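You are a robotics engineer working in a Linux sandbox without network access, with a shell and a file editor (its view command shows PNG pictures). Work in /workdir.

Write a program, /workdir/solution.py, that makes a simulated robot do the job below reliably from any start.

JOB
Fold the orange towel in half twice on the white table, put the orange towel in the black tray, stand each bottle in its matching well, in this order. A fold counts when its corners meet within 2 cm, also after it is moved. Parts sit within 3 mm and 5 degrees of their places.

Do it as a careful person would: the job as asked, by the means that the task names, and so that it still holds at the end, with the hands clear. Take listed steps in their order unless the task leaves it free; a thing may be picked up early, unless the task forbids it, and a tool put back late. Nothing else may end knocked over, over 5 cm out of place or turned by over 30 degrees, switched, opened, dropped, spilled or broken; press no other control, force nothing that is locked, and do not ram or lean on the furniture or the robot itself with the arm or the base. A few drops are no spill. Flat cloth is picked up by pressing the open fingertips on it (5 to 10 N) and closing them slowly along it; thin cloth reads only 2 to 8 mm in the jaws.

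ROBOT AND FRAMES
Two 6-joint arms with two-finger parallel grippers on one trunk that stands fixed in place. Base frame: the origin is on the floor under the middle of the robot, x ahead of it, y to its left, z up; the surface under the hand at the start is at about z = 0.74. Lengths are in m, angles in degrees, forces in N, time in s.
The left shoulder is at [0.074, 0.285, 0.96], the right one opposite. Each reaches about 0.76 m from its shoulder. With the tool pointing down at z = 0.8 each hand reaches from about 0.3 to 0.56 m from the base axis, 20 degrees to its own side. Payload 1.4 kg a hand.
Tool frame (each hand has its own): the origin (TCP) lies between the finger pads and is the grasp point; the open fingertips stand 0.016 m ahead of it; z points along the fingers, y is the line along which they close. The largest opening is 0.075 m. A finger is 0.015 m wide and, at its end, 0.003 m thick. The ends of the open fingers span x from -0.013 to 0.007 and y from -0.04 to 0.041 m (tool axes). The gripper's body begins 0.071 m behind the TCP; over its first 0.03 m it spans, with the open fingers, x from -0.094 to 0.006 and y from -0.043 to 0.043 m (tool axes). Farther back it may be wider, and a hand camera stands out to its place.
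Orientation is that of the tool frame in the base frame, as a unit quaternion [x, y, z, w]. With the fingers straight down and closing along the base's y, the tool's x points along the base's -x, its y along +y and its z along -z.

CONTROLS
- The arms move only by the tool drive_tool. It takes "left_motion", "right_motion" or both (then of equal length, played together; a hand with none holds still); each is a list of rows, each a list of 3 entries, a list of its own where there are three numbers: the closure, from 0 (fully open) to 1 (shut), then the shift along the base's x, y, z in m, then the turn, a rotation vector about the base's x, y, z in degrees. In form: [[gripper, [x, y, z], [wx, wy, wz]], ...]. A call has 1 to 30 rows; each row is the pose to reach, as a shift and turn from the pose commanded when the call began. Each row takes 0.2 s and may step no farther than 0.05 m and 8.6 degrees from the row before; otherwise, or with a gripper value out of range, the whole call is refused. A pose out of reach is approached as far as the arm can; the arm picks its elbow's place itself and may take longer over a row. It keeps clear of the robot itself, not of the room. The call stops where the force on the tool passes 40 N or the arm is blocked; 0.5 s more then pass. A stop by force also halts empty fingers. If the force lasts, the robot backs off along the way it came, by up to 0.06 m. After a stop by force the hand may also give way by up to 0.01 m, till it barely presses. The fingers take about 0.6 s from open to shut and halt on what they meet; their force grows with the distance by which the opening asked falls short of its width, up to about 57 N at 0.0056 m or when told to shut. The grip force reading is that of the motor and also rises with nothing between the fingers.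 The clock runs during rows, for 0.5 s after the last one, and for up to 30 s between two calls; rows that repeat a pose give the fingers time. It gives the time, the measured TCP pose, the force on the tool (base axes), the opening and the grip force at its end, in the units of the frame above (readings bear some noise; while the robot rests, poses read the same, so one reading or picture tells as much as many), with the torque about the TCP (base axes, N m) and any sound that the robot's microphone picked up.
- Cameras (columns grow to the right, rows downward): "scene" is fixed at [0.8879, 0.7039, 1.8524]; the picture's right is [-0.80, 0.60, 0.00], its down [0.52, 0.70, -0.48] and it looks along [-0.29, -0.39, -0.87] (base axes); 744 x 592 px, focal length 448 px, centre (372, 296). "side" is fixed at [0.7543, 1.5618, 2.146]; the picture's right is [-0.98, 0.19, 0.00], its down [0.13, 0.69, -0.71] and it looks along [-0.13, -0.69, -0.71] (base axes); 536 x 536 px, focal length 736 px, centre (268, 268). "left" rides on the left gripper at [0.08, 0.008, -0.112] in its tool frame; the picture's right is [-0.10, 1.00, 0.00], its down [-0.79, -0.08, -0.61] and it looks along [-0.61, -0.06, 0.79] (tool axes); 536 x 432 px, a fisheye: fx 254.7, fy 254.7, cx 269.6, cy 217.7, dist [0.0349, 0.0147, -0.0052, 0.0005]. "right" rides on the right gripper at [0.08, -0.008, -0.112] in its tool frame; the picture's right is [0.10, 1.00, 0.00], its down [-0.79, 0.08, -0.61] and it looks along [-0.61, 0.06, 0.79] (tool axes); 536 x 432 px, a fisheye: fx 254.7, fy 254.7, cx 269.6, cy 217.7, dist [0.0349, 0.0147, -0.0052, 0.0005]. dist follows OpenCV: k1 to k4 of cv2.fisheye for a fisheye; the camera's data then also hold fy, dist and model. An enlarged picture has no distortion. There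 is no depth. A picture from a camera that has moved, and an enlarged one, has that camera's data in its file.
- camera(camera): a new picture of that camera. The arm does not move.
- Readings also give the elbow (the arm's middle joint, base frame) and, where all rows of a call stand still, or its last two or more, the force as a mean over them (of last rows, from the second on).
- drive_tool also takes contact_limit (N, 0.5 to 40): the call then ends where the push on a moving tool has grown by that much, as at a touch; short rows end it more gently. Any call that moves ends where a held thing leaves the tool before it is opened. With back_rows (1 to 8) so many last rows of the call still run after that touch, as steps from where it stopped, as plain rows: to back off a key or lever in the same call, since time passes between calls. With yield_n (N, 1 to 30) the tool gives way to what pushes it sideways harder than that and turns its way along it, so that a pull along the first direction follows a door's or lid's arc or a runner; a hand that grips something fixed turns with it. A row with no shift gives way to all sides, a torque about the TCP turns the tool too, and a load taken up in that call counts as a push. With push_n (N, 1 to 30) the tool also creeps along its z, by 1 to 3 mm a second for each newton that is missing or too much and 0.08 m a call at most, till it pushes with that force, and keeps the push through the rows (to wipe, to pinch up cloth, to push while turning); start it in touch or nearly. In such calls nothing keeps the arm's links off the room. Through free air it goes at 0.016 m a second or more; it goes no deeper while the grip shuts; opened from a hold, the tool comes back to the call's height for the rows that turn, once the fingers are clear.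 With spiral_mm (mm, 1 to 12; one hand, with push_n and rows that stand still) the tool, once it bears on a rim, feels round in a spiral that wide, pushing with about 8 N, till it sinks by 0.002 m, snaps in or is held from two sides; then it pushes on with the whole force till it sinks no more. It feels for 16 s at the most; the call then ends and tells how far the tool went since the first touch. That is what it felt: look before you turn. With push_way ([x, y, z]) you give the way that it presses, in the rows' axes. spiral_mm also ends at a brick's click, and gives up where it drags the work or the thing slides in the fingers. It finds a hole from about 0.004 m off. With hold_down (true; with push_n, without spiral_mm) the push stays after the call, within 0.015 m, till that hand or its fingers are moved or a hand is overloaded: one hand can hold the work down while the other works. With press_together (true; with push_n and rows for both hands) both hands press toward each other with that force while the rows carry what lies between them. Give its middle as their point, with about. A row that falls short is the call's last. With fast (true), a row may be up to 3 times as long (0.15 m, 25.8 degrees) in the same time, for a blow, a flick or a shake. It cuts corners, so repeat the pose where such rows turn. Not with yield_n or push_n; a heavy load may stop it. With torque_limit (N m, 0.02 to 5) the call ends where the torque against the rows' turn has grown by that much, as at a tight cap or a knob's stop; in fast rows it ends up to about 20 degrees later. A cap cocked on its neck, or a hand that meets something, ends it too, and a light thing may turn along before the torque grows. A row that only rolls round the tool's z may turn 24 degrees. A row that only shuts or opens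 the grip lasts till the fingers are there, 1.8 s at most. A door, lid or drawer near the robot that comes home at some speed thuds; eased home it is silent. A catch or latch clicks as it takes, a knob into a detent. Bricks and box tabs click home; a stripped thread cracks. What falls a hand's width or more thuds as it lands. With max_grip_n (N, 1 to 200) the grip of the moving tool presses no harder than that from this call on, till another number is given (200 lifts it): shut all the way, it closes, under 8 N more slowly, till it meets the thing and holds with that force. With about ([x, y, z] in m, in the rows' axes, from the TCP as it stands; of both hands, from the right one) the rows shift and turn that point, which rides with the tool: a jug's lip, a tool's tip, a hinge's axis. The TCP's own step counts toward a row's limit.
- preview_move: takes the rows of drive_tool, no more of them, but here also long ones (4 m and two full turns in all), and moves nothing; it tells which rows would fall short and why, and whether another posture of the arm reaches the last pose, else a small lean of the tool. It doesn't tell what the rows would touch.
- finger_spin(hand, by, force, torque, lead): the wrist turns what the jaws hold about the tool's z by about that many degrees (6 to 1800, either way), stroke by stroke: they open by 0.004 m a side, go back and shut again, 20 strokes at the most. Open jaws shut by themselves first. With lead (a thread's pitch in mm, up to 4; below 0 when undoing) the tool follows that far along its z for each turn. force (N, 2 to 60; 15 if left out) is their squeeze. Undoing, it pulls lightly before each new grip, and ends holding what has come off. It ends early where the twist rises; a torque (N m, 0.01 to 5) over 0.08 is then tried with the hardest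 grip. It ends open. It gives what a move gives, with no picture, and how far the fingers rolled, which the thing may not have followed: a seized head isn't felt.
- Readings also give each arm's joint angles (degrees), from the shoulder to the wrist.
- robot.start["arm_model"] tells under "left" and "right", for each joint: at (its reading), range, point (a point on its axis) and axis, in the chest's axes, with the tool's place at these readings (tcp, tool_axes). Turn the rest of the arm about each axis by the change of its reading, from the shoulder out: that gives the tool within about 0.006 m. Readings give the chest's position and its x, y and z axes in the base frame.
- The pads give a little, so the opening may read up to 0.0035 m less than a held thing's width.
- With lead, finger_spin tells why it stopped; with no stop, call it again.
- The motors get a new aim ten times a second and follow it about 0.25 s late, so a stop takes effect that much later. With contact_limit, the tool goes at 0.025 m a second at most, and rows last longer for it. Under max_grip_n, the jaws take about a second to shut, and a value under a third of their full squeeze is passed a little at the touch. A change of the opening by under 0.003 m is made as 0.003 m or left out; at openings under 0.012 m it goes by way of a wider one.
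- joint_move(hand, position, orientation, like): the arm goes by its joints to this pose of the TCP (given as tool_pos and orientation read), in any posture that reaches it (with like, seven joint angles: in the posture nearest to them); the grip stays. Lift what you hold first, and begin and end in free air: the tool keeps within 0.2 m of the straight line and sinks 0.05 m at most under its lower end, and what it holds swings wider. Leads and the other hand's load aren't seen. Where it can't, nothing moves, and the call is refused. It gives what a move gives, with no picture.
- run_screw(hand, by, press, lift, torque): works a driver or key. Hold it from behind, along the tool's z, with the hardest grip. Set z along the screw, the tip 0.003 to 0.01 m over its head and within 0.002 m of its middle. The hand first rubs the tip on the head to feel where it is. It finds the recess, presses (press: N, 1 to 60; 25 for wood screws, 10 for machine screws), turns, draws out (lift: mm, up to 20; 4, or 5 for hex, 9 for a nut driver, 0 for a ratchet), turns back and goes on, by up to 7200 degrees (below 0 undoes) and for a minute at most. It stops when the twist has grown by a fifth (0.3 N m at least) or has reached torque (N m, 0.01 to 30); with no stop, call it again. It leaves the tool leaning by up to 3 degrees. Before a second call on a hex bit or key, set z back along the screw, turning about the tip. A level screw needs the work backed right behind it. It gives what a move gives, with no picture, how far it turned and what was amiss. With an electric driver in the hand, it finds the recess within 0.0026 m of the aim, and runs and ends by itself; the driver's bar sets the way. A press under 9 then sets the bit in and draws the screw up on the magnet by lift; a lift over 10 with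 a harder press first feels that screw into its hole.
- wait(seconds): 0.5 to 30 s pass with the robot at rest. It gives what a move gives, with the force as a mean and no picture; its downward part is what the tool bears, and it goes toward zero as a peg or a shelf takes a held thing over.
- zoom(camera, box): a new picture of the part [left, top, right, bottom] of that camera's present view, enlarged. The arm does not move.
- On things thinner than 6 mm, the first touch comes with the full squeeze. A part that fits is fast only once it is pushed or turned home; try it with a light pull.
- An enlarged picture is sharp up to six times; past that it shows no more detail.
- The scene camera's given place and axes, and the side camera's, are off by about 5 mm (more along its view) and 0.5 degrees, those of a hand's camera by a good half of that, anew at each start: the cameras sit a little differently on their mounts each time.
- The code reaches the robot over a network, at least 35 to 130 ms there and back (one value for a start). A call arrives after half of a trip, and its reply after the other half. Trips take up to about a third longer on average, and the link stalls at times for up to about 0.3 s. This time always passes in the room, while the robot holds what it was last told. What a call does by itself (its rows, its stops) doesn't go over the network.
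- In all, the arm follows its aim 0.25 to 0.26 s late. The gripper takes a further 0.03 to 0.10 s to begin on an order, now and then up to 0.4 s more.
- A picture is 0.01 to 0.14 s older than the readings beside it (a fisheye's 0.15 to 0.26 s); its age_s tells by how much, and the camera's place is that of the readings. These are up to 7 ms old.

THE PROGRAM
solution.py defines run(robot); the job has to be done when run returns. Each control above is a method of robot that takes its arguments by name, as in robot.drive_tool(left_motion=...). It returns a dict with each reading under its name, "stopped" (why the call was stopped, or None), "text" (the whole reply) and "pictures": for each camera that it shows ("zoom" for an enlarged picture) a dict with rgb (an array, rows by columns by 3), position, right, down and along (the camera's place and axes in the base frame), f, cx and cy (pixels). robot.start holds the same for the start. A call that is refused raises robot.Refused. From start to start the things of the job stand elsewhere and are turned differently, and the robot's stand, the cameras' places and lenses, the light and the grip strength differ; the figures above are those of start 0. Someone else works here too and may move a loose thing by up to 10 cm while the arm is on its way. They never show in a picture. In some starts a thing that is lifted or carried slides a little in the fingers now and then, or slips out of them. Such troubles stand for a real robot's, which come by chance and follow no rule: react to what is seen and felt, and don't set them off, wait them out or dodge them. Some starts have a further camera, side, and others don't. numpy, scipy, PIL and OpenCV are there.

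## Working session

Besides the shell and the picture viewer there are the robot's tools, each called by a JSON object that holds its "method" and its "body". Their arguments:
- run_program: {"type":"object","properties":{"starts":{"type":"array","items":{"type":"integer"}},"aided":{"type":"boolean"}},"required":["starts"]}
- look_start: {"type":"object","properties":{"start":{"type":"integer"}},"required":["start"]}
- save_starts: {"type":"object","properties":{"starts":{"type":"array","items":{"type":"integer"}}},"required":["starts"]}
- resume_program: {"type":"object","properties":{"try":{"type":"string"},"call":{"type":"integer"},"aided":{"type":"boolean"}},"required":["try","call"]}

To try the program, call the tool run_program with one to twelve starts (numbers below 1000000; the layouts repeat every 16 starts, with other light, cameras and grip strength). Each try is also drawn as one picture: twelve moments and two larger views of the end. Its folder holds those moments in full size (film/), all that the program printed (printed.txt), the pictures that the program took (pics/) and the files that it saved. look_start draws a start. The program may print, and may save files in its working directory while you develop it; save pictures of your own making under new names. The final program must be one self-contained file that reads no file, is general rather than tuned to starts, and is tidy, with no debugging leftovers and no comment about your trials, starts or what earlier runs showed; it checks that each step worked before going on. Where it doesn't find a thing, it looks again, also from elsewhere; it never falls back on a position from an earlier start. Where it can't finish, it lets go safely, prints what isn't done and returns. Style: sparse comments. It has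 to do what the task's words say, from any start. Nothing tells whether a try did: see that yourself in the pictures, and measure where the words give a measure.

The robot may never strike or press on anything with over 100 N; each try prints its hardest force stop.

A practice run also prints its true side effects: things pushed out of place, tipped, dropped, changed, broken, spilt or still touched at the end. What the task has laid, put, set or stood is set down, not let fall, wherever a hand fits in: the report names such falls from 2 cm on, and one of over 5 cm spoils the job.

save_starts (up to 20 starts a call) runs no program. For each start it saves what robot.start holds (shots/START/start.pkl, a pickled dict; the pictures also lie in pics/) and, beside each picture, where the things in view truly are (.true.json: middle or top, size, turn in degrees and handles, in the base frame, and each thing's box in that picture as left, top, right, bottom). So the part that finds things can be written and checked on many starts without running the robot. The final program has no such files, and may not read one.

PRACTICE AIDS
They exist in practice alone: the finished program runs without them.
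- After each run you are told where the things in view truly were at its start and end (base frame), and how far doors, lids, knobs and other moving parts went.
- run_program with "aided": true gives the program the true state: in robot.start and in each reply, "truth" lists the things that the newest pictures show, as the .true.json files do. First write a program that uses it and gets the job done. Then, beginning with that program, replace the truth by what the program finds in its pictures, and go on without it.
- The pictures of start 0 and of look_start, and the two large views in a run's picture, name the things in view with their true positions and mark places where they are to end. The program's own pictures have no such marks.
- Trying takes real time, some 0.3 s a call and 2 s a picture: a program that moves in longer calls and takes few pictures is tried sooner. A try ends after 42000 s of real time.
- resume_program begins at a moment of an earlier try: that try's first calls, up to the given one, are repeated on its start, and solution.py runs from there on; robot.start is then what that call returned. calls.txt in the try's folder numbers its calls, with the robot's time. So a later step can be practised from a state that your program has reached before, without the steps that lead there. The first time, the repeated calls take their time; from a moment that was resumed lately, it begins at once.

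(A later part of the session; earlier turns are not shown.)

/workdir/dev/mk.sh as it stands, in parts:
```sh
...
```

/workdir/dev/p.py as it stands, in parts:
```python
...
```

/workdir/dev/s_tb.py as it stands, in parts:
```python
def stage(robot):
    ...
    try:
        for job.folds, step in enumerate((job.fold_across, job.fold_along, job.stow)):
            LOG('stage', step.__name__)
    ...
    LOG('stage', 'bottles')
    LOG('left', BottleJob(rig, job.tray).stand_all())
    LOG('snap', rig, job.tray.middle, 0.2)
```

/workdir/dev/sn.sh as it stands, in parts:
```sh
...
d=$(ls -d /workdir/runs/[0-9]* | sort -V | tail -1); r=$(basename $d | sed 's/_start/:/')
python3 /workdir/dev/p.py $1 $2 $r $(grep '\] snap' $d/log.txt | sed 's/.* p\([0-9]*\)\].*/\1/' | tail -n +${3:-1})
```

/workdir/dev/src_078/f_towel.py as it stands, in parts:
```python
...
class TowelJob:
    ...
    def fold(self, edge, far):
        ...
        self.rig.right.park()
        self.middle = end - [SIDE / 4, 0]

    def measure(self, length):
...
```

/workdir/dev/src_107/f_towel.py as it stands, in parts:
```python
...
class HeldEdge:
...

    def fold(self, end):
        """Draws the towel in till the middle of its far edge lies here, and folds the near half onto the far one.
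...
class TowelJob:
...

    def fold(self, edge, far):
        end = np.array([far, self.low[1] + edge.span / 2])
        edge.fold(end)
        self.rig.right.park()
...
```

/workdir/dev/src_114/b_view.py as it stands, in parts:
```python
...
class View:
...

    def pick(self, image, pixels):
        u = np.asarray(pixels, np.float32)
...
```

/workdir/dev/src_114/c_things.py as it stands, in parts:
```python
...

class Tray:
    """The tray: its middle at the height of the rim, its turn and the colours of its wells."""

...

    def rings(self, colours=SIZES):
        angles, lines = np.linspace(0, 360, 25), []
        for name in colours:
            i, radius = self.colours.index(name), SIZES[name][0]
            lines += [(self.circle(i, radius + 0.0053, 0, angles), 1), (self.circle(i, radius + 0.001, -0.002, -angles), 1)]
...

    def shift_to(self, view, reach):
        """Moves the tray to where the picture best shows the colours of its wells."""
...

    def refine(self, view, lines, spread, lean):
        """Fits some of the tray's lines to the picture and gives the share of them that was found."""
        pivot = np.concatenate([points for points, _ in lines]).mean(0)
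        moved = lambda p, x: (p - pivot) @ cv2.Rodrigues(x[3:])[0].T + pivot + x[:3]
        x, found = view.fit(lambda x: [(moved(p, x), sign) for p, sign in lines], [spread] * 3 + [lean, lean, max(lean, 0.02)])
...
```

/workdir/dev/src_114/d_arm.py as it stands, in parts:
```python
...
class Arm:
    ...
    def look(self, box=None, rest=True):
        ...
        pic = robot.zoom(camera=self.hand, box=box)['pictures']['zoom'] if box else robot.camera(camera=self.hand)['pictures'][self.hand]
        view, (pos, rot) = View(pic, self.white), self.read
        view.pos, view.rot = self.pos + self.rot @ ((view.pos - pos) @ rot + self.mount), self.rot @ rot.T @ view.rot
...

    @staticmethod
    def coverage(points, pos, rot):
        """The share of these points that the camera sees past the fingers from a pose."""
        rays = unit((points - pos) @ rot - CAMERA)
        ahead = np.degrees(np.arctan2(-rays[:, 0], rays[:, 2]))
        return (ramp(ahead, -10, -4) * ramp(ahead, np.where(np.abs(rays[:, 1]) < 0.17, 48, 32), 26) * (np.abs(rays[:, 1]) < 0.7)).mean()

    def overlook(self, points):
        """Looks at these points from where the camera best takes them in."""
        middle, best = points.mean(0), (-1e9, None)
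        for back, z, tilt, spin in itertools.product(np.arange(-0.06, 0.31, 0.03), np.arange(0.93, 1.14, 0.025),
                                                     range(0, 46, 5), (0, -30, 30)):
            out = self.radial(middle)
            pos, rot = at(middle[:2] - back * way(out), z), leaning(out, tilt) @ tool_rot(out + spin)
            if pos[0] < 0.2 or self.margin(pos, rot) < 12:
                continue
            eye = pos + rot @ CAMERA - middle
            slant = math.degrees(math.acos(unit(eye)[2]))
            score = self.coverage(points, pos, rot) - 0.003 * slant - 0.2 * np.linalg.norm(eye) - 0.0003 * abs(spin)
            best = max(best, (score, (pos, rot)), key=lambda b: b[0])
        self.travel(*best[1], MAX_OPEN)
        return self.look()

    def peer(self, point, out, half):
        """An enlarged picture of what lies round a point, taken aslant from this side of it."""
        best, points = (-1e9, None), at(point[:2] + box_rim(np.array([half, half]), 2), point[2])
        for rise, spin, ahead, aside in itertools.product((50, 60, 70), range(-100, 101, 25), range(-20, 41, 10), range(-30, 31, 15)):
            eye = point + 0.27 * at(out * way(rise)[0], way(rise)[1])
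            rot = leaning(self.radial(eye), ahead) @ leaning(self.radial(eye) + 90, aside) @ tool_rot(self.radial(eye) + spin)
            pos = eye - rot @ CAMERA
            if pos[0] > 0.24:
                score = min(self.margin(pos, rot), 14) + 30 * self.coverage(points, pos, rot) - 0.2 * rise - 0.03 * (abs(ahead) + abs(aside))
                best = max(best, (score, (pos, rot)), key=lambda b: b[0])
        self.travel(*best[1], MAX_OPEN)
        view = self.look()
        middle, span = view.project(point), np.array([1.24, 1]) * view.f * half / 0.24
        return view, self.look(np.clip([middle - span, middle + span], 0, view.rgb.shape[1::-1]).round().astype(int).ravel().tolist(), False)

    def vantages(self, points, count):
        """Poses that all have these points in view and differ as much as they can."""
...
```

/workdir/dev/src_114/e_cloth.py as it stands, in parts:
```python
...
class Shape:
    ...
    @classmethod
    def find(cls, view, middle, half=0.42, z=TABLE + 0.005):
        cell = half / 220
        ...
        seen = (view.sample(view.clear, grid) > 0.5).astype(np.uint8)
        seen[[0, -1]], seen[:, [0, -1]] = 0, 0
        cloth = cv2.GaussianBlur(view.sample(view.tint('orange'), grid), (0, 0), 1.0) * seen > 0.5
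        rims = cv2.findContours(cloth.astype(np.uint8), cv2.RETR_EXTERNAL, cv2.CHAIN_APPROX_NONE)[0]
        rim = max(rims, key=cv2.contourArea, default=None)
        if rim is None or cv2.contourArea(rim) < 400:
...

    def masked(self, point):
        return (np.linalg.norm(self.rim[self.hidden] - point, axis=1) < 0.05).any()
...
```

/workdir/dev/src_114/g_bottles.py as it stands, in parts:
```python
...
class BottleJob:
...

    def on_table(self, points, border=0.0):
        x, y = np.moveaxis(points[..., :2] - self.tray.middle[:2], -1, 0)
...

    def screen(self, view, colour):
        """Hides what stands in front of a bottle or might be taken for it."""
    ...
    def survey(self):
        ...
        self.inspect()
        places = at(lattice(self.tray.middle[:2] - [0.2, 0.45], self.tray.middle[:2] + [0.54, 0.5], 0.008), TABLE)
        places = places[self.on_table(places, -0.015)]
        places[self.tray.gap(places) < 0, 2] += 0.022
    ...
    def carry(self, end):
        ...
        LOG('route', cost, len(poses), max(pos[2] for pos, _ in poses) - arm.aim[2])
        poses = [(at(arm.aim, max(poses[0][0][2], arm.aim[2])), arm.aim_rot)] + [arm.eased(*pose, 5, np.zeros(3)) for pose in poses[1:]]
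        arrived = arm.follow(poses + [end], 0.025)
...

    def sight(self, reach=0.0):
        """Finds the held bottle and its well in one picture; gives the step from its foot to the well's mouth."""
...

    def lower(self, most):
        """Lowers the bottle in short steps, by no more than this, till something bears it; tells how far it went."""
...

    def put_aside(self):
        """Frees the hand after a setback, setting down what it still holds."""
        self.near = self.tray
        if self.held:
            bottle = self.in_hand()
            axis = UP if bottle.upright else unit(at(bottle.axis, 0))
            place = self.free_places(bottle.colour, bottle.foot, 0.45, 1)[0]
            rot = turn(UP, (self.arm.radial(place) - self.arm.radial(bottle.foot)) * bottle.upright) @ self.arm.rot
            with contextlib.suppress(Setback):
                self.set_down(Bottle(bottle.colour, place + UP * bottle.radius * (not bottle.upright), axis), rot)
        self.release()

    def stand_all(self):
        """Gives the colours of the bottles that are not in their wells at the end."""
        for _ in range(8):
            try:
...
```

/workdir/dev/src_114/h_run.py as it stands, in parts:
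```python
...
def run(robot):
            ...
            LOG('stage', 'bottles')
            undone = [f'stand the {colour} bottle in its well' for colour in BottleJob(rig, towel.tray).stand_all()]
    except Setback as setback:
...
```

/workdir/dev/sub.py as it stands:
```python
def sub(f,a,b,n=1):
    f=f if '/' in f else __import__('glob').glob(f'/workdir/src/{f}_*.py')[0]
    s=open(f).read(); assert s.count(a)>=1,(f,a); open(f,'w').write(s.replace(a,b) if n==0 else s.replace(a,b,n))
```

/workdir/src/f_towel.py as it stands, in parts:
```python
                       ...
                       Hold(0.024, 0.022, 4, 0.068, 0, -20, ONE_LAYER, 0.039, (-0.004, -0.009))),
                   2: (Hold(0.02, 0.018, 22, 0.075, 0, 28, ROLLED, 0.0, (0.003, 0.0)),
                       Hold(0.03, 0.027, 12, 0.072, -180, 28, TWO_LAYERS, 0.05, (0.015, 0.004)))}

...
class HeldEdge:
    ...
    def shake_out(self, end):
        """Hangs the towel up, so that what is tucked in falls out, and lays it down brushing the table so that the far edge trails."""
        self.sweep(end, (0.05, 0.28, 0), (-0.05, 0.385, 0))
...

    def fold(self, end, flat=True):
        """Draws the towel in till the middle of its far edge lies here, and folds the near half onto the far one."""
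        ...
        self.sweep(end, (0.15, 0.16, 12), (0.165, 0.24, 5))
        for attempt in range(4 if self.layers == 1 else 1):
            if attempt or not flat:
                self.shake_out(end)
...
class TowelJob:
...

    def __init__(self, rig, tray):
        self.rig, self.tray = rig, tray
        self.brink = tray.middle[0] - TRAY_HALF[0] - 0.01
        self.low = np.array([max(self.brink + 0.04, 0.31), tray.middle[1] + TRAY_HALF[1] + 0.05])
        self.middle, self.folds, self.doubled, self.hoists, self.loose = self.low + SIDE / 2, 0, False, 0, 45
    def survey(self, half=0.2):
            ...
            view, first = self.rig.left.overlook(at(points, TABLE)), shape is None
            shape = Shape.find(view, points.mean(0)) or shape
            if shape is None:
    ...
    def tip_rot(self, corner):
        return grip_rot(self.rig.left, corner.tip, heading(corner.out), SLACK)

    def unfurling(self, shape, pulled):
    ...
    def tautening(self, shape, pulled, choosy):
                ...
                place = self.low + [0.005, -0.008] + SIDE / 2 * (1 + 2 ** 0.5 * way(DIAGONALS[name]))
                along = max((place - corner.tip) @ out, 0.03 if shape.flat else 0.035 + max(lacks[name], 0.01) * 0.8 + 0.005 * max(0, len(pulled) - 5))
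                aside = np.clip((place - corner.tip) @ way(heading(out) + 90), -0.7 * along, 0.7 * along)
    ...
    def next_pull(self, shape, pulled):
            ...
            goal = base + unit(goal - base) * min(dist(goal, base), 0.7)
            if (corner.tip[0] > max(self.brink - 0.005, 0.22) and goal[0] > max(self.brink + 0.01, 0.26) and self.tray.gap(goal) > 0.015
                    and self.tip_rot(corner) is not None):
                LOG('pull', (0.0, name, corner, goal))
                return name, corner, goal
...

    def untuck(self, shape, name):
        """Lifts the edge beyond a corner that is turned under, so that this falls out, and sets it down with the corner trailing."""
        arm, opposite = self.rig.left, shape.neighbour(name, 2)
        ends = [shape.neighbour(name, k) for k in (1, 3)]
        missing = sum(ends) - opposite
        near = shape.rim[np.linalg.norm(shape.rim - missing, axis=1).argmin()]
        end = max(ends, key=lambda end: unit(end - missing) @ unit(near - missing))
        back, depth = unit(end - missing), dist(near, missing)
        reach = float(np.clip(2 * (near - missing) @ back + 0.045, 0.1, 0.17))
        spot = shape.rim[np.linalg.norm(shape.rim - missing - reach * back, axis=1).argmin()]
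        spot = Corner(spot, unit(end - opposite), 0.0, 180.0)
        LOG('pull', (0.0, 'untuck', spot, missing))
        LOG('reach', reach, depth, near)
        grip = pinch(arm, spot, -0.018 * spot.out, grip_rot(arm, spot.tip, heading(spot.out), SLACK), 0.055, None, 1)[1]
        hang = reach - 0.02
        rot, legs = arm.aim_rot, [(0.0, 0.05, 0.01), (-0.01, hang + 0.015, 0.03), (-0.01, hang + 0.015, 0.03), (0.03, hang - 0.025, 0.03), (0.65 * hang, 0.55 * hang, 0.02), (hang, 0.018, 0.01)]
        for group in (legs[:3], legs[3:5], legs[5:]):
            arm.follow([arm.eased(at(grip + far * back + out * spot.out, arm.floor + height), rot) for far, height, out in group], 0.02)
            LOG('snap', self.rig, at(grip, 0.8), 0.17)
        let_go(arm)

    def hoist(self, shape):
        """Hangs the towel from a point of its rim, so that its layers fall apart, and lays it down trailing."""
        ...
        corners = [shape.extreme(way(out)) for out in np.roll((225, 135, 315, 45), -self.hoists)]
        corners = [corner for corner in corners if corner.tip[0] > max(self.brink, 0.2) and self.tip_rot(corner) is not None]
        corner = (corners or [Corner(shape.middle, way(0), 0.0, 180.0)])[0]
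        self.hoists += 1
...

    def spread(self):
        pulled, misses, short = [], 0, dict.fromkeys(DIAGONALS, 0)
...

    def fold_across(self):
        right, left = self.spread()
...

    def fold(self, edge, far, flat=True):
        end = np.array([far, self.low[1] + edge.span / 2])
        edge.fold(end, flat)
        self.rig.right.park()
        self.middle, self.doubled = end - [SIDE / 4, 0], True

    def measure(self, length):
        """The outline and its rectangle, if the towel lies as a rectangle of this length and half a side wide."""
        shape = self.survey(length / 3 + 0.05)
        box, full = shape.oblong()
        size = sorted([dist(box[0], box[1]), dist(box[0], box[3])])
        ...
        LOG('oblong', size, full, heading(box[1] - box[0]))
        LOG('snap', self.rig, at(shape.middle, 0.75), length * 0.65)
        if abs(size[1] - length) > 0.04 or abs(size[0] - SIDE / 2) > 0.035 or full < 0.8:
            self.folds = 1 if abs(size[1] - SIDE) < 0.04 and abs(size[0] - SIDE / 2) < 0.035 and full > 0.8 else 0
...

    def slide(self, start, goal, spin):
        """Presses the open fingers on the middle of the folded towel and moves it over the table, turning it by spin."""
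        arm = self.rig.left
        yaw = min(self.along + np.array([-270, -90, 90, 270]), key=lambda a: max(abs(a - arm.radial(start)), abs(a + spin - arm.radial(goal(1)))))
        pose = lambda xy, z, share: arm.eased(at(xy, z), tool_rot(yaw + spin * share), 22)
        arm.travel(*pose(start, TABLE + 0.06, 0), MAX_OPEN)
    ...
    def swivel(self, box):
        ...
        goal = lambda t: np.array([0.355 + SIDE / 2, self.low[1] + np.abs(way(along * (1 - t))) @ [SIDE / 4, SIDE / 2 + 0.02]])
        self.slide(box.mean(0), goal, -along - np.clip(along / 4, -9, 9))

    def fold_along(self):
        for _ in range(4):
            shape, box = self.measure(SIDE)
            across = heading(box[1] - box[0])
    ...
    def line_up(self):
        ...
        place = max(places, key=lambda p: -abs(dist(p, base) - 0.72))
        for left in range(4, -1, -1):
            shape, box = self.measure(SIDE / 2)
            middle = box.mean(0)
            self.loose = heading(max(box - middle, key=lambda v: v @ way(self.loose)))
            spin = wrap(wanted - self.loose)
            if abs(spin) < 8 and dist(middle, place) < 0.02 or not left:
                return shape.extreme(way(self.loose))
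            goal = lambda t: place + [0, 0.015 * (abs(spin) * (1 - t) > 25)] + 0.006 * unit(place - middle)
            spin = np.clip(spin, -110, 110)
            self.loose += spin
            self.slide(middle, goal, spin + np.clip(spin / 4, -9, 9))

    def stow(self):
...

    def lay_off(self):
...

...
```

```bash
cd /workdir; for d in runs/110_start*; do echo -n "${d#*start}: "; grep -h "stowed" $d/log.txt | cut -d' ' -f3- | tr '\n' ' '; grep -h "stowed" -B1 $d/log.txt | head -1 | cut -d' ' -f4-8 | tr '\n' ' '; grep -h 'offsets' $d/log.txt | sed 's/.*\] \[\([^]]*\)\] \([-0-9.]*\) [0-9.]*$/cal \1 yaw \2/'; done; a=""; for s in 1 2 3 7 10 11 12 14 15; do a="$a 110:$s $(grep stowed runs/110_start$s/log.txt | sed 's/.* p\([0-9]*\)\].*/\1/')"; done; python3 dev/p.py 5 280 $a
```

```text
1: stowed [ -88.3 -101.6] [124.6 118. ] 0.2936 0.9423 ALL 18 (358 -246 747) cal  418.7 -126.3 yaw 0.2008
10: stowed [ -86.  -102.1] [117.4 108.1] 0.2738 0.9339 ALL 15 (249 -154 747) cal 323.9 -29.4 yaw 0.0735
11: stowed [ -95.5 -108.3] [116.2 104.4] 0.2950 0.9283 ALL 20 (395 -200 747) cal 479.5 -72.  yaw 0.3333
12: stowed [-92. -96.] [136.3 129.3] 0.2962 0.9041 ALL 21 (409 -195 747) cal 472.3 -54.6 yaw 3.7253
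13: cal  480.3 -173.  yaw 0.6998
14: stowed [ -85.9 -109.7] [136.  104.2] 0.2728 0.8154 ALL 16 (408 -198 747) cal 490.9 -75.2 yaw 0.4240
15: stowed [ -99.1 -119.5] [104.6  93.6] 0.2677 0.9096 ALL 12 (296 -217 760) cal 366.3 -74.8 yaw 1.1958
2: stowed [ -84.2 -102.1] [112. 107.] 0.2684 0.9216 ALL 18 (253 -157 752) cal 313.8 -21.6 yaw 0.4519
3: stowed [ -74.9 -104.3] [125.1  94. ] 0.2894 0.9377 ALL 12 (353 -254 751) cal  424.2 -114.5 yaw 2.3150
4: stowed [ -99.  -110.5] [134.9 118.8] 0.3052 0.9250 ALL 39 (380 -142 751) cal  479.5 -167.6 yaw 1.2287
7: stowed [ -80.1 -102.5] [112.  101.3] 0.2699 0.9060 ALL 10 (307 -205 749) cal 366.8 -77.5 yaw 0.3230
9: stowed [-90.8 -96.1] [127.7 122.6] 0.3062 0.9239 ALL 28 (391 -120 747) cal  463.7 -175.5 yaw 0.2005
```

View /tmp/m.png

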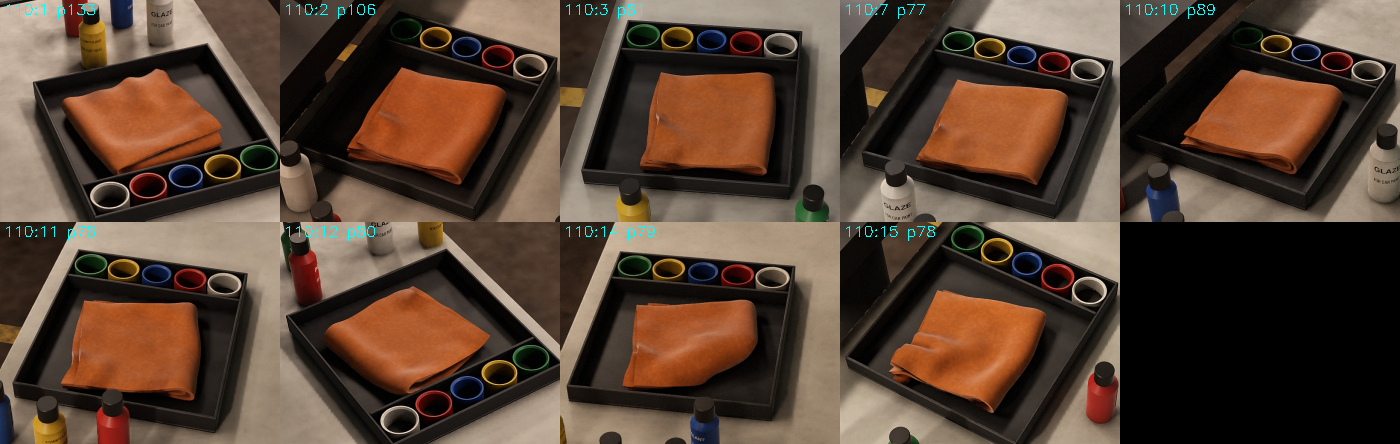

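```bash
cd /workdir; cat > /tmp/e.py <<'EOF'
exec(open('dev/sub.py').read())
def between_defs(f, first, nxt, new):
    f=__import__('glob').glob(f'/workdir/src/{f}_*.py')[0]
    s=open(f).read(); a=s.index(first); b=s.index(nxt,a+1) if nxt else len(s)
    open(f,'w').write(s[:a]+new+s[b:])
open('dev/sub.py','a').write('''

def swap(f, first, nxt, new):
    f=__import__('glob').glob(f'/workdir/src/{f}_*.py')[0]
    s=open(f).read(); a=s.index(first); b=s.index(nxt,a+1) if nxt else len(s)
    open(f,'w').write(s[:a]+new+s[b:])
''')
between_defs('f','    def untuck(self','    def hoist(self','''    def untuck(self, shape, name):
        """Lifts an edge beyond a corner that is turned under, so that this falls out, and sets it down with the corner trailing."""
        arm, opposite, ends = self.rig.left, shape.neighbour(name, 2), [shape.neighbour(name, k) for k in (1, 3)]
        missing = sum(ends) - opposite
        gone = shape.nearest(missing) - missing
        for end in sorted(ends, key=lambda end: -unit(end - missing) @ gone):
            back = unit(end - missing)
            hang = float(np.clip(2 * gone @ back + 0.025, 0.08, 0.15))
            edge = Corner(shape.nearest(missing + (hang + 0.02) * back), unit(end - opposite), 0.0, 180.0)
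            rot = self.tip_rot(edge)
            if rot is not None:
                break
        LOG('pull', (0.0, 'untuck', edge, missing))
        grip = pinch(arm, edge, -0.018 * edge.out, rot, 0.055, None, 1)[1] - 0.06 * back
        legs = (0.04, 0.05), (0, hang + 0.015), (0, hang + 0.015), (0.03, hang - 0.02), (0.65 * hang, 0.55 * hang), (hang + 0.01, 0.018)
        arm.follow([arm.eased(at(grip + far * back, arm.floor + height), rot) for far, height in legs], 0.02)
        LOG('snap', self.rig, at(grip, 0.78), 0.17)
        let_go(arm)

''')
between_defs('f','    def spread(self','    def fold_across(self','''    @staticmethod
    def tucked(streak):
        """The corner that has stayed short of its place through these pulls and shapes, though drawn taut twice, or None."""
        short = {name: min((sum(max(shape.lack(name, k), 0) for k in (1, 2, 3)) for _, shape in streak), default=0) for name in DIAGONALS}
        name = max(short, key=short.get)
        taut = sum(wrap(DIAGONALS.get(pull, 0) - DIAGONALS[name], 180) == 0 for pull, _ in streak)
        return name if short[name] > 0.055 and taut > 1 else None

    def spread(self):
        pulled, streak, misses, rumpled = [], [], 0, 0
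        for _ in range(50):
            shape = self.survey(0.21 if pulled or self.hoists else 0.15)
            if self.ready(shape):
                return shape.quad['NR'], shape.quad['NL']
            if not misses:
                streak = streak + [(pulled and pulled[-1] or 'C', shape)] if shape.area > 0.75 * SIDE ** 2 and not shape.flat else []
            rumpled = (rumpled + 1) * (shape.area < 0.72 * SIDE ** 2)
            name, corner, goal = self.next_pull(shape, pulled)
            tucked = self.tucked(streak)
            try:
                if self.doubled or rumpled > 9:
                    self.hoist(shape)
                    self.doubled, pulled, rumpled = False, [], 0
                elif tucked:
                    pulled, streak = pulled + ['C'], []
                    self.untuck(shape, tucked)
                else:
                    self.drag(corner, goal, misses)
                    pulled.append(name)
                misses = 0
            except Setback as setback:
                LOG('setback', setback)
                let_go(self.rig.left)
                pulled, misses = pulled + [name] * (misses > 0), misses + 1
        raise Setback('the towel would not lie flat')

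''')
sub('f','''        return grip_rot(self.rig.left, corner.tip, heading(corner.out), SLACK)
''','''        """How the left hand takes the towel at a point of its rim; None where it can't, as beside the tray or over the table's edge."""
        if corner.tip[0] > max(self.brink - 0.005, 0.22) and self.tray.gap(corner.tip - 0.02 * corner.out) > 0.03:
            return grip_rot(self.rig.left, corner.tip, heading(corner.out), SLACK)
''')
sub('f','''            if (corner.tip[0] > max(self.brink - 0.005, 0.22) and goal[0] > max(self.brink + 0.01, 0.26) and self.tray.gap(goal) > 0.015
                    and self.tip_rot(corner) is not None):
''','''            if goal[0] > max(self.brink + 0.01, 0.26) and self.tray.gap(goal) > 0.015 and self.tip_rot(corner) is not None:
''')
sub('f','''        corners = [corner for corner in corners if corner.tip[0] > max(self.brink, 0.2) and self.tip_rot(corner) is not None]
''','''        corners = [corner for corner in corners if self.tip_rot(corner) is not None]
''')
sub('f',"0.005 * max(0, len(pulled) - 5))","0.005 * np.clip(len(pulled) - 5, 0, 8))")
sub('e','''    def masked(self, point):''','''    def nearest(self, point):
        return self.rim[np.linalg.norm(self.rim - point, axis=1).argmin()]

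    def masked(self, point):''')
# the outline is sought on the table only
sub('e','''def find(cls, view, middle, half=0.42, z=TABLE + 0.005):''','''def find(cls, view, middle, half=0.42, z=TABLE + 0.005, table=None):''')
sub('e','''        seen[[0, -1]], seen[:, [0, -1]] = 0, 0
''','''        seen[[0, -1]], seen[:, [0, -1]] = 0, 0
        if table:
            seen[~table.holds(grid, -0.03)] = 0
''')
sub('f',"shape = Shape.find(view, points.mean(0)) or shape","shape = Shape.find(view, points.mean(0), table=self.table) or shape")
sub('c','''class Tray:
''','''class Table:
    """The table's top, as it extends round the place where the tray was first seen."""

    def __init__(self, tray):
        self.low, self.high = tray.middle[:2] - [0.175, 0.405], tray.middle[:2] + [0.535, 0.785]

    def holds(self, points, border=0.0):
        return ((points[..., :2] > self.low + border) & (points[..., :2] < self.high - border)).all(-1)


class Tray:
''')
sub('f','''    def __init__(self, rig, tray):
        self.rig, self.tray = rig, tray
        self.brink = tray.middle[0] - TRAY_HALF[0] - 0.01
''','''    def __init__(self, rig, tray):
        self.rig, self.tray, self.table = rig, tray, Table(tray)
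        self.brink = self.table.low[0] + 0.025
''')
between_defs('g','    def on_table(self','    def screen(self','')
sub('g','self.on_table(','self.table.holds(',0)
sub('g','''    def __init__(self, rig, tray):
        self.rig, self.arm, self.tray, self.near = rig, rig.right, tray, tray
''','''    def __init__(self, rig, tray, table):
        self.rig, self.arm, self.table, self.tray, self.near = rig, rig.right, table, tray, tray
''')
sub('g',"places = at(lattice(self.tray.middle[:2] - [0.2, 0.45], self.tray.middle[:2] + [0.54, 0.5], 0.008), TABLE)\n        places = places[self.table.holds(places, -0.015)]","places = at(lattice(self.table.low - 0.015, self.table.high - [0, 0.28], 0.008), TABLE).reshape(-1, 3)")
sub('h','BottleJob(rig, towel.tray)','BottleJob(rig, towel.tray, towel.table)')
sub('dev/s_tb.py','BottleJob(rig, job.tray)','BottleJob(rig, job.tray, job.table)')
# turning the square
sub('f','''    def slide(self, start, goal, spin):
        """Presses the open fingers on the middle of the folded towel and moves it over the table, turning it by spin."""
        arm = self.rig.left
        yaw = min(self.along + np.array([-270, -90, 90, 270]), key=lambda a: max(abs(a - arm.radial(start)), abs(a + spin - arm.radial(goal(1)))))
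''','''    def slide(self, start, goal, spin, yaws):
        """Presses the open fingers on the middle of the folded towel and moves it over the table, turning it by spin."""
        arm = self.rig.left
        yaw = min(yaws, key=lambda a: max(abs(a - arm.radial(start)), abs(a + spin - arm.radial(goal(1)))))
''')
sub('f',"self.slide(box.mean(0), goal, -along - np.clip(along / 4, -9, 9))","self.slide(box.mean(0), goal, -along - np.clip(along / 4, -9, 9), along + np.array([-270, -90, 90, 270]))")
sub('f',"            spin = wrap(wanted - self.loose)\n","            spin = wrap(wanted - self.loose + 120) - 120\n")
sub('f','''            spin = np.clip(spin, -110, 110)
            self.loose += spin
            self.slide(middle, goal, spin + np.clip(spin / 4, -9, 9))
''','''            step = spin / math.ceil(abs(spin) / 120 + 1e-6)
            self.slide(middle, goal, step + np.clip(step / 4, -9, 9), range(-120, 121, 10))
            self.loose += step
''')
sub('f',"for left in range(4, -1, -1):\n            shape, box = self.measure(SIDE / 2)","for left in range(5, -1, -1):\n            shape, box = self.measure(SIDE / 2)")
sub('f',"ROLLED, 0.0, (0.003, 0.0))","ROLLED, 0.0, (0.007, 0.0))")
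sub('f',"TWO_LAYERS, 0.05, (0.015, 0.004))","TWO_LAYERS, 0.05, (0.019, 0.004))")
# the fold needs no flag
sub('f',"def fold(self, end, flat=True):","def fold(self, end):")
sub('f',"if attempt or not flat:","if attempt:")
sub('f',"for attempt in range(4 if self.layers == 1 else 1):","for attempt in range(3 if self.layers == 1 else 1):")
sub('f',"def fold(self, edge, far, flat=True):","def fold(self, edge, far):")
sub('f',"edge.fold(end, flat)","edge.fold(end)")
sub('f',"Hangs the towel up, so that what is tucked in falls out, and lays it down brushing the table so that the far edge trails.","Hangs the towel up and lays it down again, brushing the table so that the far edge trails.")
between_defs('d','    def peer(self','    def vantages(self','')
EOF
python3 /tmp/e.py; grep -n "box" src/d_arm.py; sed -n '/def stow/,/def lay_off/p' src/f_towel.py | head -3
```

```text
189:    def look(self, box=None, rest=True):
193:        pic = robot.zoom(camera=self.hand, box=box)['pictures']['zoom'] if box else robot.camera(camera=self.hand)['pictures'][self.hand]
196:        if not box and self.width > 0.055 and self.calibrated < 0.95:
    def stow(self):
        """Pinches the four loose corners together, so that they cannot part, and draws the towel over the wells into the tray."""
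        arm, corner = self.rig.right, self.line_up()
```

```bash
cd /workdir; cat > /tmp/e.py <<'EOF'
exec(open('dev/sub.py').read())
swap('d','    def look(self','        view, (pos, rot)','''    def look(self):
        self.rig.wait()
        pic = self.rig.robot.camera(camera=self.hand)['pictures'][self.hand]
''')
sub('d','if not box and self.width > 0.055','if self.width > 0.055')
sub('f',"        self.middle, self.doubled = end - [SIDE / 4, 0], True\n","        self.middle = end - [SIDE / 4, 0]\n")
swap('f','        if abs(size[1] - length) > 0.04','    def slide(self','''        whole = [full > 0.8 and abs(size[0] - SIDE / 2) < 0.035 and abs(size[1] - long) < 0.04 for long in (SIDE, SIDE / 2)]
        if not whole[self.folds - 1]:
            self.folds, self.doubled = whole[0] + 2 * whole[1], not any(whole) and shape.area < 0.65 * SIDE ** 2
            raise Setback('the fold came out crooked')
        return shape, box

''')
sub('f','''    def measure(self, length):
        """The outline and its rectangle, if the towel lies as a rectangle of this length and half a side wide."""
        shape = self.survey(length / 3 + 0.05)
''','''    def measure(self):
        """The outline and its rectangle, if the towel lies as it should after the folds so far."""
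        shape = self.survey(SIDE / self.folds / 3 + 0.05)
''')
sub('f',"length * 0.65)","SIDE / self.folds * 0.65)")
sub('f',"self.measure(SIDE)","self.measure()")
sub('f',"self.measure(SIDE / 2)","self.measure()")
sub('f','''    def slide(self, start, goal, spin, yaws):
        """Presses the open fingers on the middle of the folded towel and moves it over the table, turning it by spin."""
        arm = self.rig.left
''','''    def slide(self, arm, start, goal, spin, yaws=range(-120, 121, 10)):
        """Presses the open fingers on the middle of the folded towel and moves it along, turning it by spin."""
''')
sub('f',"self.slide(box.mean(0), goal,","self.slide(self.rig.left, box.mean(0), goal,")
sub('f',"self.slide(middle, goal, step + np.clip(step / 4, -9, 9), range(-120, 121, 10))","self.slide(self.rig.left, middle, goal, step + np.clip(step / 4, -9, 9))")
sub('f','''        self.rig.left.park()
        yaw, offset = self.loose''','''        self.rig.left.park()
        self.tray = find_tray(arm, self.tray)
        yaw, offset = self.loose''')
swap('f','''        self.tray = find_tray(arm, self.tray)
        shape = Shape.find(arm.look(), self.tray.middle''','    def lay_off(self','''
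    def settle(self):
        """Checks that the towel lies within the tray's walls, and slides it there if it does not."""
        arm = self.rig.right
        for left in (2, 1, 0):
            self.tray = find_tray(arm, self.tray)
            shape, bay = Shape.find(arm.look(), self.tray.middle, 0.35, TABLE + RIM, self.table), self.tray.place(0, BAY)[:2]
            LOG('snap', self.rig, self.tray.place(0, BAY), 0.16)
            if shape is None or self.tray.gap(shape.middle) > 0.03:
                self.folds = 2
                raise Setback('the towel is not in the tray')
            local = (shape.rim - bay) @ self.tray.rot[:2, :2]
            LOG('stowed', 1000 * local.min(0), 1000 * local.max(0), shape.area / SIDE ** 2, shape.oblong()[1])
            if (np.abs(local) < BAY_HALF + 0.008).all():
                return
            start = bay + np.clip(shape.middle - bay, -0.06, 0.06)
            if left:
                self.slide(arm, start, lambda t: start + bay - shape.middle, 0)
        raise Setback('the towel hangs out of the tray')

''')
swap('f','    def work(self',None,'''    def work(self):
        """Folds and stows the towel, going back a step where one has failed; tells whether it lies in the tray."""
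        for _ in range(6):
            try:
                for self.folds, step in list(enumerate((self.fold_across, self.fold_along, self.stow, self.settle)))[self.folds:]:
                    LOG('stage', step.__name__)
                    step()
                return True
            except Setback as setback:
                LOG('setback', setback)
                self.lay_off()
                if self.folds == 2 and self.tray.gap(self.middle) < 0.03:
                    self.folds = 3
        return False

''')
sub('f','''        carry(self.rig, {arm: [pose(x, y, 0.05, 0), pose(0.06, 0.13, 0.08, 0), pose(0.05, 0.07, 0.08, 0), pose(0.03, 0, 0.075, 0)]}, 0.02)
        LOG('snap', self.rig, at(arm.tips[:2] + 0.05, 0.78), 0.16)
''','''        carry(self.rig, {arm: [pose(x, y, 0.05, 0), pose(0.06, 0.13, 0.08, 0), pose(0.05, 0.07, 0.08, 0), pose(0.03, 0, 0.075, 0)]}, 0.02)
        LOG('snap', self.rig, at(arm.tips[:2] + 0.05, 0.78), 0.16)
        self.middle = self.tray.middle[:2]
''')
sub('f',"                self.folds = 2\n                raise Setback('the towel is not in the tray')","                self.folds, self.middle = 2, self.low + SIDE / 2 if shape is None else shape.middle\n                raise Setback('the towel is not in the tray')")
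sub('dev/s_tb.py','job.stow)','job.stow, job.settle)')
# bottles: the seated ones serve as landmarks
sub('b','''    def pick(self, image, pixels):''','''    def uncovered(self, lines):
        """The stretches of these lines that are not marked as covered."""
        return [(run[1:], sign) for points, sign in lines
                for run in np.split(points, np.flatnonzero(self.sample(self.clear, points) < 0.99)) if len(run) > 2]

    def pick(self, image, pixels):''')
swap('c','    def shift_to(self','    def refine(self, view, lines','''    def shift_to(self, view, reach, seated):
        """Moves the tray to where the picture best shows the colours of its wells, or the bottles that stand in them."""
        shifts, angles = at(lattice((-reach, -reach), (reach, reach), 0.002), 0).reshape(-1, 3), np.arange(0, 360, 30)
        parts = [(weight, image, bottle.foot + points[0]) for bottle in seated
                 for weight, image, points in bottle.pattern(view, bottle.foot[None], UP, WELL_DEPTH)]
        for name in set(SIZES) - {bottle.colour for bottle in seated}:
            i, tint, radius = self.colours.index(name), view.tint(name), SIZES[name][0]
            parts += [(1, tint, self.circle(i, radius + 0.003, 0, angles)), (-0.5, tint, self.circle(i, radius + 0.012, 0.01, angles))]
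        self.middle = self.middle + shifts[(view.match(parts, shifts) - 2 * np.linalg.norm(shifts, axis=1)).argmax()]

''')
swap('g','    def sight(self','    def lower(self','''    def landmarks(self, view):
        """The lines of the tray and those of the bottles in its wells, as far as they are in sight."""
        view, lines = view.anew(), []
        for bottle in sorted(self.others(self.held.colour), key=lambda bottle: dist(bottle.foot, view.pos)):
            if bottle.colour in self.seated:
                lines += view.uncovered(bottle.outline(view, bottle.foot, self.near.rot[:, 2], WELL_DEPTH))
            view.hide(bottle.hull(view), 0.006)
        return view.uncovered(self.near.rings() + self.near.sides(view)), lines

    def sight(self, reach=0.0):
        """Finds the held bottle and its well in one picture; gives the step from its foot to the well's mouth."""
        colour, tray, view = self.held.colour, self.near, self.arm.look()
        self.regard(view, 0.9 if reach else 0.7)
        view.hide(self.in_hand().hull(view), 0.006)
        if reach:
            tray.shift_to(view, reach, [self.home(name) for name in self.seated])
        rough = tray.refine(view, sum(self.landmarks(view), []), 0.004, 0.01)
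        lines, bottles = self.landmarks(view)
        found = tray.refine(view, lines + bottles * (len(view.uncovered(tray.rings([colour]))) < 1 or sum(len(points) for points, _ in lines) < 60), 0.002, 0.01)
        step = tray.well(colour) - self.in_hand().foot
        LOG('sight', (rough, found, sum(len(points) for points, _ in lines)), 1000 * step, np.degrees(tray.rot[:2, 2] - self.in_hand().axis[:2]), self.tray.colours.index(colour), colour)
        if max(rough, found) < 0.5:
            raise Setback('the wells are not where they were')
        return step

''')
sub('g',"bottles * (len(view.uncovered(tray.rings([colour]))) < 1 or sum(len(points) for points, _ in lines) < 60)","bottles * (sum(len(points) for points, _ in lines) < 70)")
sub('c','''        pivot = np.concatenate([points for points, _ in lines]).mean(0)
''','''        if not lines:
            return 0.0
        pivot = np.concatenate([points for points, _ in lines]).mean(0)
''')
sub('c','''    def rings(self, colours=SIZES):
        angles, lines = np.linspace(0, 360, 25), []
        for name in colours:
''','''    def rings(self):
        angles, lines = np.linspace(0, 360, 25), []
        for name in SIZES:
''')
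sub('g',"poses = [(at(arm.aim, max(poses[0][0][2], arm.aim[2])), arm.aim_rot)] + [arm.eased(*pose, 5, np.zeros(3)) for pose in poses[1:]]","poses = [arm.eased(*pose, 5, np.zeros(3)) for pose in [(at(arm.aim, max(poses[0][0][2], arm.aim[2])), arm.aim_rot)] + poses[1:]]")
swap('g','    def put_aside(self','    def stand_all(self','''    def put_aside(self):
        """Frees the hand after a setback, setting down what it still holds."""
        self.near = self.tray
        for out in (0.45, 0.4, 0.5):
            if self.held:
                bottle = self.in_hand()
                axis = UP if bottle.upright else unit(at(bottle.axis, 0))
                place = self.free_places(bottle.colour, bottle.foot, out, 1)[0]
                rot = turn(UP, (self.arm.radial(place) - self.arm.radial(bottle.foot)) * bottle.upright) @ self.arm.rot
                with contextlib.suppress(Setback):
                    self.set_down(Bottle(bottle.colour, place + UP * bottle.radius * (not bottle.upright), axis), rot)
                    break
        self.release()

''')
EOF
python3 /tmp/e.py; grep -n "rings(" src/*.py; cat dev/s_bot.py; grep -n "stage bottles" runs/110_start14/log.txt; grep "^\[52[12]" runs/110_start14/log.txt | cut -c1-600
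```

```text
src/c_things.py:66:        whole = tray.refine(view, tray.sides(view) + tray.rings(), 0.004, 0.02) > 0.7
src/c_things.py:78:    def rings(self):
src/g_bottles.py:299:        return view.uncovered(self.near.rings() + self.near.sides(view)), lines


def stage(robot):
    rig = Rig(robot)
    tray = true_arms(rig)
    LOG('stage', 'bottles')
    BottleJob(rig, tray).stand_all()
134:[304 p79] stage bottles
[521 p132] regard 0.8542 [-0.1615  0.1359  0.5977] [-0.1236  0.0254  0.1213]
[521 p132] sight 0.3333 [  1.3  -3.2 -15.4] [-0.3427  0.0495] true [-21.8 -30.    0. ] 2
[521 p132] setback the wells are not where they were
[521 p132] route 0.4661 26 0.0256
[522 p132] call right astray [113.9 447.   14.4] 44.4000 right hand out of reach, approached as far as the arm can: row 2 (row 2: the arm is stretched; short by 0.014 m and 0.0 degrees)
```

```bash
cd /workdir; cat > dev/s_ut.py <<'EOF'


def stage(robot):
    rig, tray = resumed(robot)
    job = TowelJob(rig, tray)
    if start_no() == 14:
        job.folds = 3
        job.settle()
        LOG('left', BottleJob(rig, job.tray, job.table).stand_all())
        return
    shape = job.survey()
    job.untuck(shape, max(DIAGONALS, key=lambda end: sum(shape.lack(end, k) for k in (1, 2, 3))))
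    job.spread()
EOF
bash dev/mk.sh ut
```

```text
2115 solution.py
```

{"method": "resume_program", "body": {"try": "110_start1", "call": 115, "aided": true}}

```text
start 1: the program ran to its end; ended at 631 s after 293 calls; force stops 0; side effects: none; picture: runs/119_start1/film.png
truly, at the start (base frame, m): orange towel middle [0.506, 0.284, 0.761], its own corners [[0.497, 0.341, 0.743], [0.38, 0.297, 0.743], [0.609, 0.182, 0.745], [0.541, 0.387, 0.744]], 31% lying open; white table top [0.6, 0.065, 0.74], turned -90.0 degrees; black tray top [0.42, -0.158, 0.744], turned -90.0 degrees; glaze bottle middle [0.331, -0.355, 0.795], turned 174.0 degrees; polish bottle middle [0.449, -0.423, 0.795], turned 26.0 degrees; sealant bottle middle [0.375, -0.418, 0.79], turned -113.0 degrees; compound bottle middle [0.449, -0.331, 0.79], turned 153.0 degrees; wax bottle middle [0.698, -0.322, 0.785], turned 121.0 degrees; black tray middle [0.42, -0.125, 0.755], turned -90.0 degrees
truly, at the end (base frame, m): orange towel middle [0.546, 0.332, 0.743], its own corners [[0.762, 0.217, 0.743], [0.669, 0.556, 0.746], [0.337, 0.451, 0.748], [0.423, 0.108, 0.743]], 99% lying open; white table top [0.6, 0.065, 0.74], turned -90.0 degrees; black tray top [0.42, -0.158, 0.744], turned -90.0 degrees; glaze bottle middle [0.331, -0.355, 0.795], turned 174.0 degrees; polish bottle middle [0.449, -0.423, 0.795], turned 26.0 degrees; sealant bottle middle [0.375, -0.418, 0.79], turned -113.0 degrees; compound bottle middle [0.449, -0.331, 0.79], turned 153.0 degrees; wax bottle middle [0.698, -0.322, 0.785], turned 121.0 degrees; black tray middle [0.42, -0.125, 0.755], turned -90.0 degrees
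```

{"method": "resume_program", "body": {"try": "110_start13", "call": 162, "aided": true}}

```text
start 13: the program ran to its end; ended at 446 s after 114 calls; force stops 0; side effects: none; picture: runs/120_start13/film.png
truly, at the start (base frame, m): orange towel middle [0.463, 0.168, 0.761], its own corners [[0.446, 0.237, 0.743], [0.363, 0.152, 0.743], [0.596, 0.103, 0.743], [0.467, 0.261, 0.757]], 29% lying open; white table top [0.65, 0.015, 0.74], turned -90.0 degrees; black tray top [0.47, -0.208, 0.744], turned -90.0 degrees; glaze bottle middle [0.339, -0.383, 0.795], turned 102.0 degrees; polish bottle middle [0.507, -0.378, 0.795], turned -86.0 degrees; sealant bottle middle [0.317, -0.462, 0.79], turned 25.0 degrees; compound bottle middle [0.4, -0.479, 0.79], turned -57.0 degrees; wax bottle middle [0.639, -0.391, 0.785], turned -43.0 degrees; black tray middle [0.47, -0.175, 0.755], turned -90.0 degrees
truly, at the end (base frame, m): orange towel middle [0.54, 0.221, 0.744], its own corners [[0.703, 0.396, 0.743], [0.347, 0.384, 0.745], [0.395, 0.032, 0.753], [0.732, 0.067, 0.743]], 95% lying open; white table top [0.65, 0.015, 0.74], turned -90.0 degrees; black tray top [0.47, -0.208, 0.744], turned -90.0 degrees; glaze bottle middle [0.339, -0.383, 0.795], turned 102.0 degrees; polish bottle middle [0.507, -0.378, 0.795], turned -86.0 degrees; sealant bottle middle [0.317, -0.462, 0.79], turned 25.0 degrees; compound bottle middle [0.4, -0.479, 0.79], turned -57.0 degrees; wax bottle middle [0.639, -0.391, 0.785], turned -43.0 degrees; black tray middle [0.47, -0.175, 0.755], turned -90.0 degrees
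```

{"method": "resume_program", "body": {"try": "110_start14", "call": 304, "aided": true}}

```text
start 14: the program ran to its end; ended at 728 s after 222 calls; force stops 0; side effects: none; picture: runs/121_start14/film.png
truly, at the start (base frame, m): orange towel middle [0.505, 0.301, 0.761], its own corners [[0.462, 0.36, 0.743], [0.394, 0.252, 0.743], [0.676, 0.253, 0.745], [0.519, 0.42, 0.744]], 30% lying open; white table top [0.65, 0.115, 0.74], turned -90.0 degrees; black tray top [0.47, -0.108, 0.744], turned -90.0 degrees; glaze bottle middle [0.437, -0.388, 0.795], turned -154.0 degrees; polish bottle middle [0.514, -0.387, 0.795], turned -126.0 degrees; sealant bottle middle [0.534, -0.306, 0.79], turned -42.0 degrees; compound bottle middle [0.339, -0.334, 0.79], turned 60.0 degrees; wax bottle middle [0.788, -0.207, 0.785], turned 98.0 degrees; black tray middle [0.47, -0.075, 0.755], turned -90.0 degrees
truly, at the end (base frame, m): orange towel middle [0.48, -0.111, 0.76], its own corners [[0.402, -0.207, 0.756], [0.409, -0.209, 0.75], [0.408, -0.198, 0.747], [0.418, -0.211, 0.762]], 23% lying open; white table top [0.65, 0.115, 0.74], turned -90.0 degrees; black tray top [0.47, -0.108, 0.744], turned -90.0 degrees; glaze bottle middle [0.578, 0.045, 0.799], turned -110.0 degrees; polish bottle middle [0.524, 0.044, 0.799], turned -114.0 degrees; sealant bottle middle [0.47, 0.046, 0.794], turned -42.0 degrees; compound bottle middle [0.417, 0.044, 0.794], turned 82.0 degrees; wax bottle middle [0.362, 0.044, 0.789], turned 128.0 degrees; black tray middle [0.47, -0.075, 0.755], turned -90.0 degrees
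```

```bash
cd /workdir; python3 dev/pl.py 119 120 | cut -c1-110; grep "sight\|sunk\|setback\|left\|stowed\|crash" runs/121_start14/log.txt | cut -c1-150; N=130 COLS=11 python3 dev/pulls.py '1[12][90]' 1 13 
```

```text
== 119_start1
 p1   88  13  20  82   0 | 76   9 NR[322 111] h94  -> untuck c0.0 off48 len120 ang46
 p4   68  13  14 248  -0 |159  66 NR[424 128] h107  -> NR c1.0 off1 len116 ang-40
 p7   67  15   9 206  13 |103  79 NR[330 121] h91  -> FR c1.0 off8 len116 ang-33
 p11  88   3  11  87   9 | 78   5 NR[343 101] h92  -> FL c0.3 off32 len69 ang20
 p13  86  15  27  84  -1 | 54  36 NR[377 121] h92  -> NL c0.5 off2 len83 ang34
 p16  87  28  25  69   0 | 79  11 NR[346 148] h104  -> NR c1.0 off1 len84 ang14
 p19  85  21   7  72  22 | 52  34 NR[319  62] h105  -> FR c1.0 off9 len94 ang-35  -> untuck c0.0 off111 len161
 p22  67   5   4 232  30 | 66 165 NR[384  52] h97  -> NL c1.0 off4 len191 ang-62
 p26  66  11  11 230  28 | 68 161 NR[233 273] h69  -> FR c0.0 off62 len240 ang-17
 p28  68   8   8 228  18 | 61 153 NR[320 261] h33  -> NR c1.0 off2 len148 ang103
 p31  62  12   0 216  38 | 61 164 NR[310 116] h58  -> FL c1.0 off4 len248 ang-69
 p34  69   4   9 216  18 | 53 150 NR[343 404] h24  -> NL c1.0 off4 len186 ang-60
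 p37  67  18   8   9 202 |151  43 NR[465 271] h116  -> NR c0.0 off70 len241 ang-27
 p39  72  17  11   4 181 |126  40 NR[290 181] h82  -> FR c1.0 off4 len282 ang88
 p42  65   5   7  85 152 |168  29 NR[490  81] h121  -> NR c0.5 off4 len182 ang-69
 p44  82 113   5   0  35 | 85  32 NR[308 144] h90  -> FL c1.0 off12 len210 ang51
 p48  99   3   9   5   1 | -6  20 NR[423 108] h104
== 120_start13
 p1   83  27   6 109  35 |  5 133 NR[345  60] h93  -> untuck c0.0 off79 len172 ang-46
 p4   63  14   2 268  13 | 72 195 NR[419  53] h87  -> NR c1.0 off11 len60 ang-45
 p7   61  28   2 241  13 | 52 186 NR[384  70] h81  -> NL c0.8 off7 len152 ang-34
 p11  62  20  15 245   9 | 57 181 NR[300 216] h74  -> FL c0.0 off95 len110 ang12
 p13  63  16  35 232  10 | 57 180 NR[414 249] h79  -> NR c1.0 off5 len192 ang43
 p17  63  21   7 215  17 | 45 165 NR[375  61] h95  -> FR c0.0 off7 len204 ang-46
 p19  95   2   1  27  18 | 28   6 NR[395  32] h98
[6 p3] stowed [ -92.3 -109.7] [120.6  97.5] 0.2514 0.8148
[21 p8] setback the white bottle is not where it was
[35 p12] setback the white bottle is not where it was
[46 p15] setback the white bottle is not where it was
[67 p21] sight (1.0000 1.0000 162) [ 10.4  40.  -22.8] [ 0.7873 -0.0344] true [ 10.6  41.  -22. ] 4
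[70 p22] sight (1.0000 1.0000 152) [  2.7  -2.7 -13.6] [-0.1312 -0.4325] true [  1.6  -2.  -12. ] 3
[73 p23] sight (1.0000 1.0000 149) [  0.3  -0.1 -11.9] [-0.2395 -0.8475] true [ -0.4  -1.  -10. ] 3
[80 p23] sunk 0.0251
[92 p26] sight (1.0000 1.0000 141) [  4.7  38.1 -20.1] [5.  0.3] true [ 13.  38. -18.] 7
[95 p27] sight (1.0000 1.0000 112) [ -0.1  -2.5 -15.4] [ 0.4273 -0.5425] true [  3.  -3. -15.] 2
[98 p28] sight (0.9903 1.0000 111) [  0.8  -1.2 -15.5] [ 0.4613 -0.479 ] true [  4.  -2. -15.] 2
[105 p28] sunk 0.0263
[117 p31] sight (1.0000 1.0000 129) [  7.   40.  -36.8] [-0.8093 -0.7288] true [  7.4  38.  -34. ] 2
[120 p32] sight (1.0000 1.0000 110) [  2.3  -1.6 -13.7] [-0.0463 -0.3892] true [  3.4  -3.  -12. ] 1
[123 p33] sight (1.0000 1.0000 111) [ -0.4  -2.9 -16.3] [ 0.1608 -0.1576] true [  0.4  -3.  -15. ] 1
[126 p34] sight (1.0000 1.0000 111) [  0.5   0.7 -16.4] [ 0.1106 -0.3289] true [  2.4   0.  -16. ] 1
[133 p34] sunk 0.0269
[171 p43] sight (1.0000 1.0000 89) [  4.1  40.3 -40.5] [-0.5653 -0.1335] true [  3.8  38.  -37. ] 1
[174 p44] sight (1.0000 1.0000 74) [  3.5  -2.3 -16.6] [-0.5263 -0.4331] true [  2.8  -4.  -12. ] 1
[177 p45] sight (1.0000 0.9859 77) [  0.6  -2.3 -17.4] [-0.3683 -0.3314] true [ -0.2  -3.  -14. ] 1
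[180 p46] sight (1.0000 1.0000 77) [ -1.1   0.7 -16.5] [-0.4627 -0.3746] true [ -1.2  -1.  -14. ] 1
[187 p46] sunk 0.0238
[199 p49] sight (0.9813 0.9811 41) [ 10.9  37.3 -28.8] [-2.3 -1.9] true [ 10.2  37.  -28. ] 3
[202 p50] sight (0.9857 0.9855 35) [  3.4  -4.9 -14.3] [-1.0987 -1.0718] true [  3.2  -3.  -15. ] 1
[205 p51] sight (0.9865 0.9865 37) [  0.7   1.5 -13.5] [-1.4401 -1.3698] true [  1.2   3.  -14. ] 1
[208 p52] sight (0.9589 0.9595 39) [ -0.4  -0.6 -14.6] [-1.2871 -1.4223] true [  0.2   1.  -15. ] 1
[216 p52] sunk 0.0226
[221 p53] left ()
```

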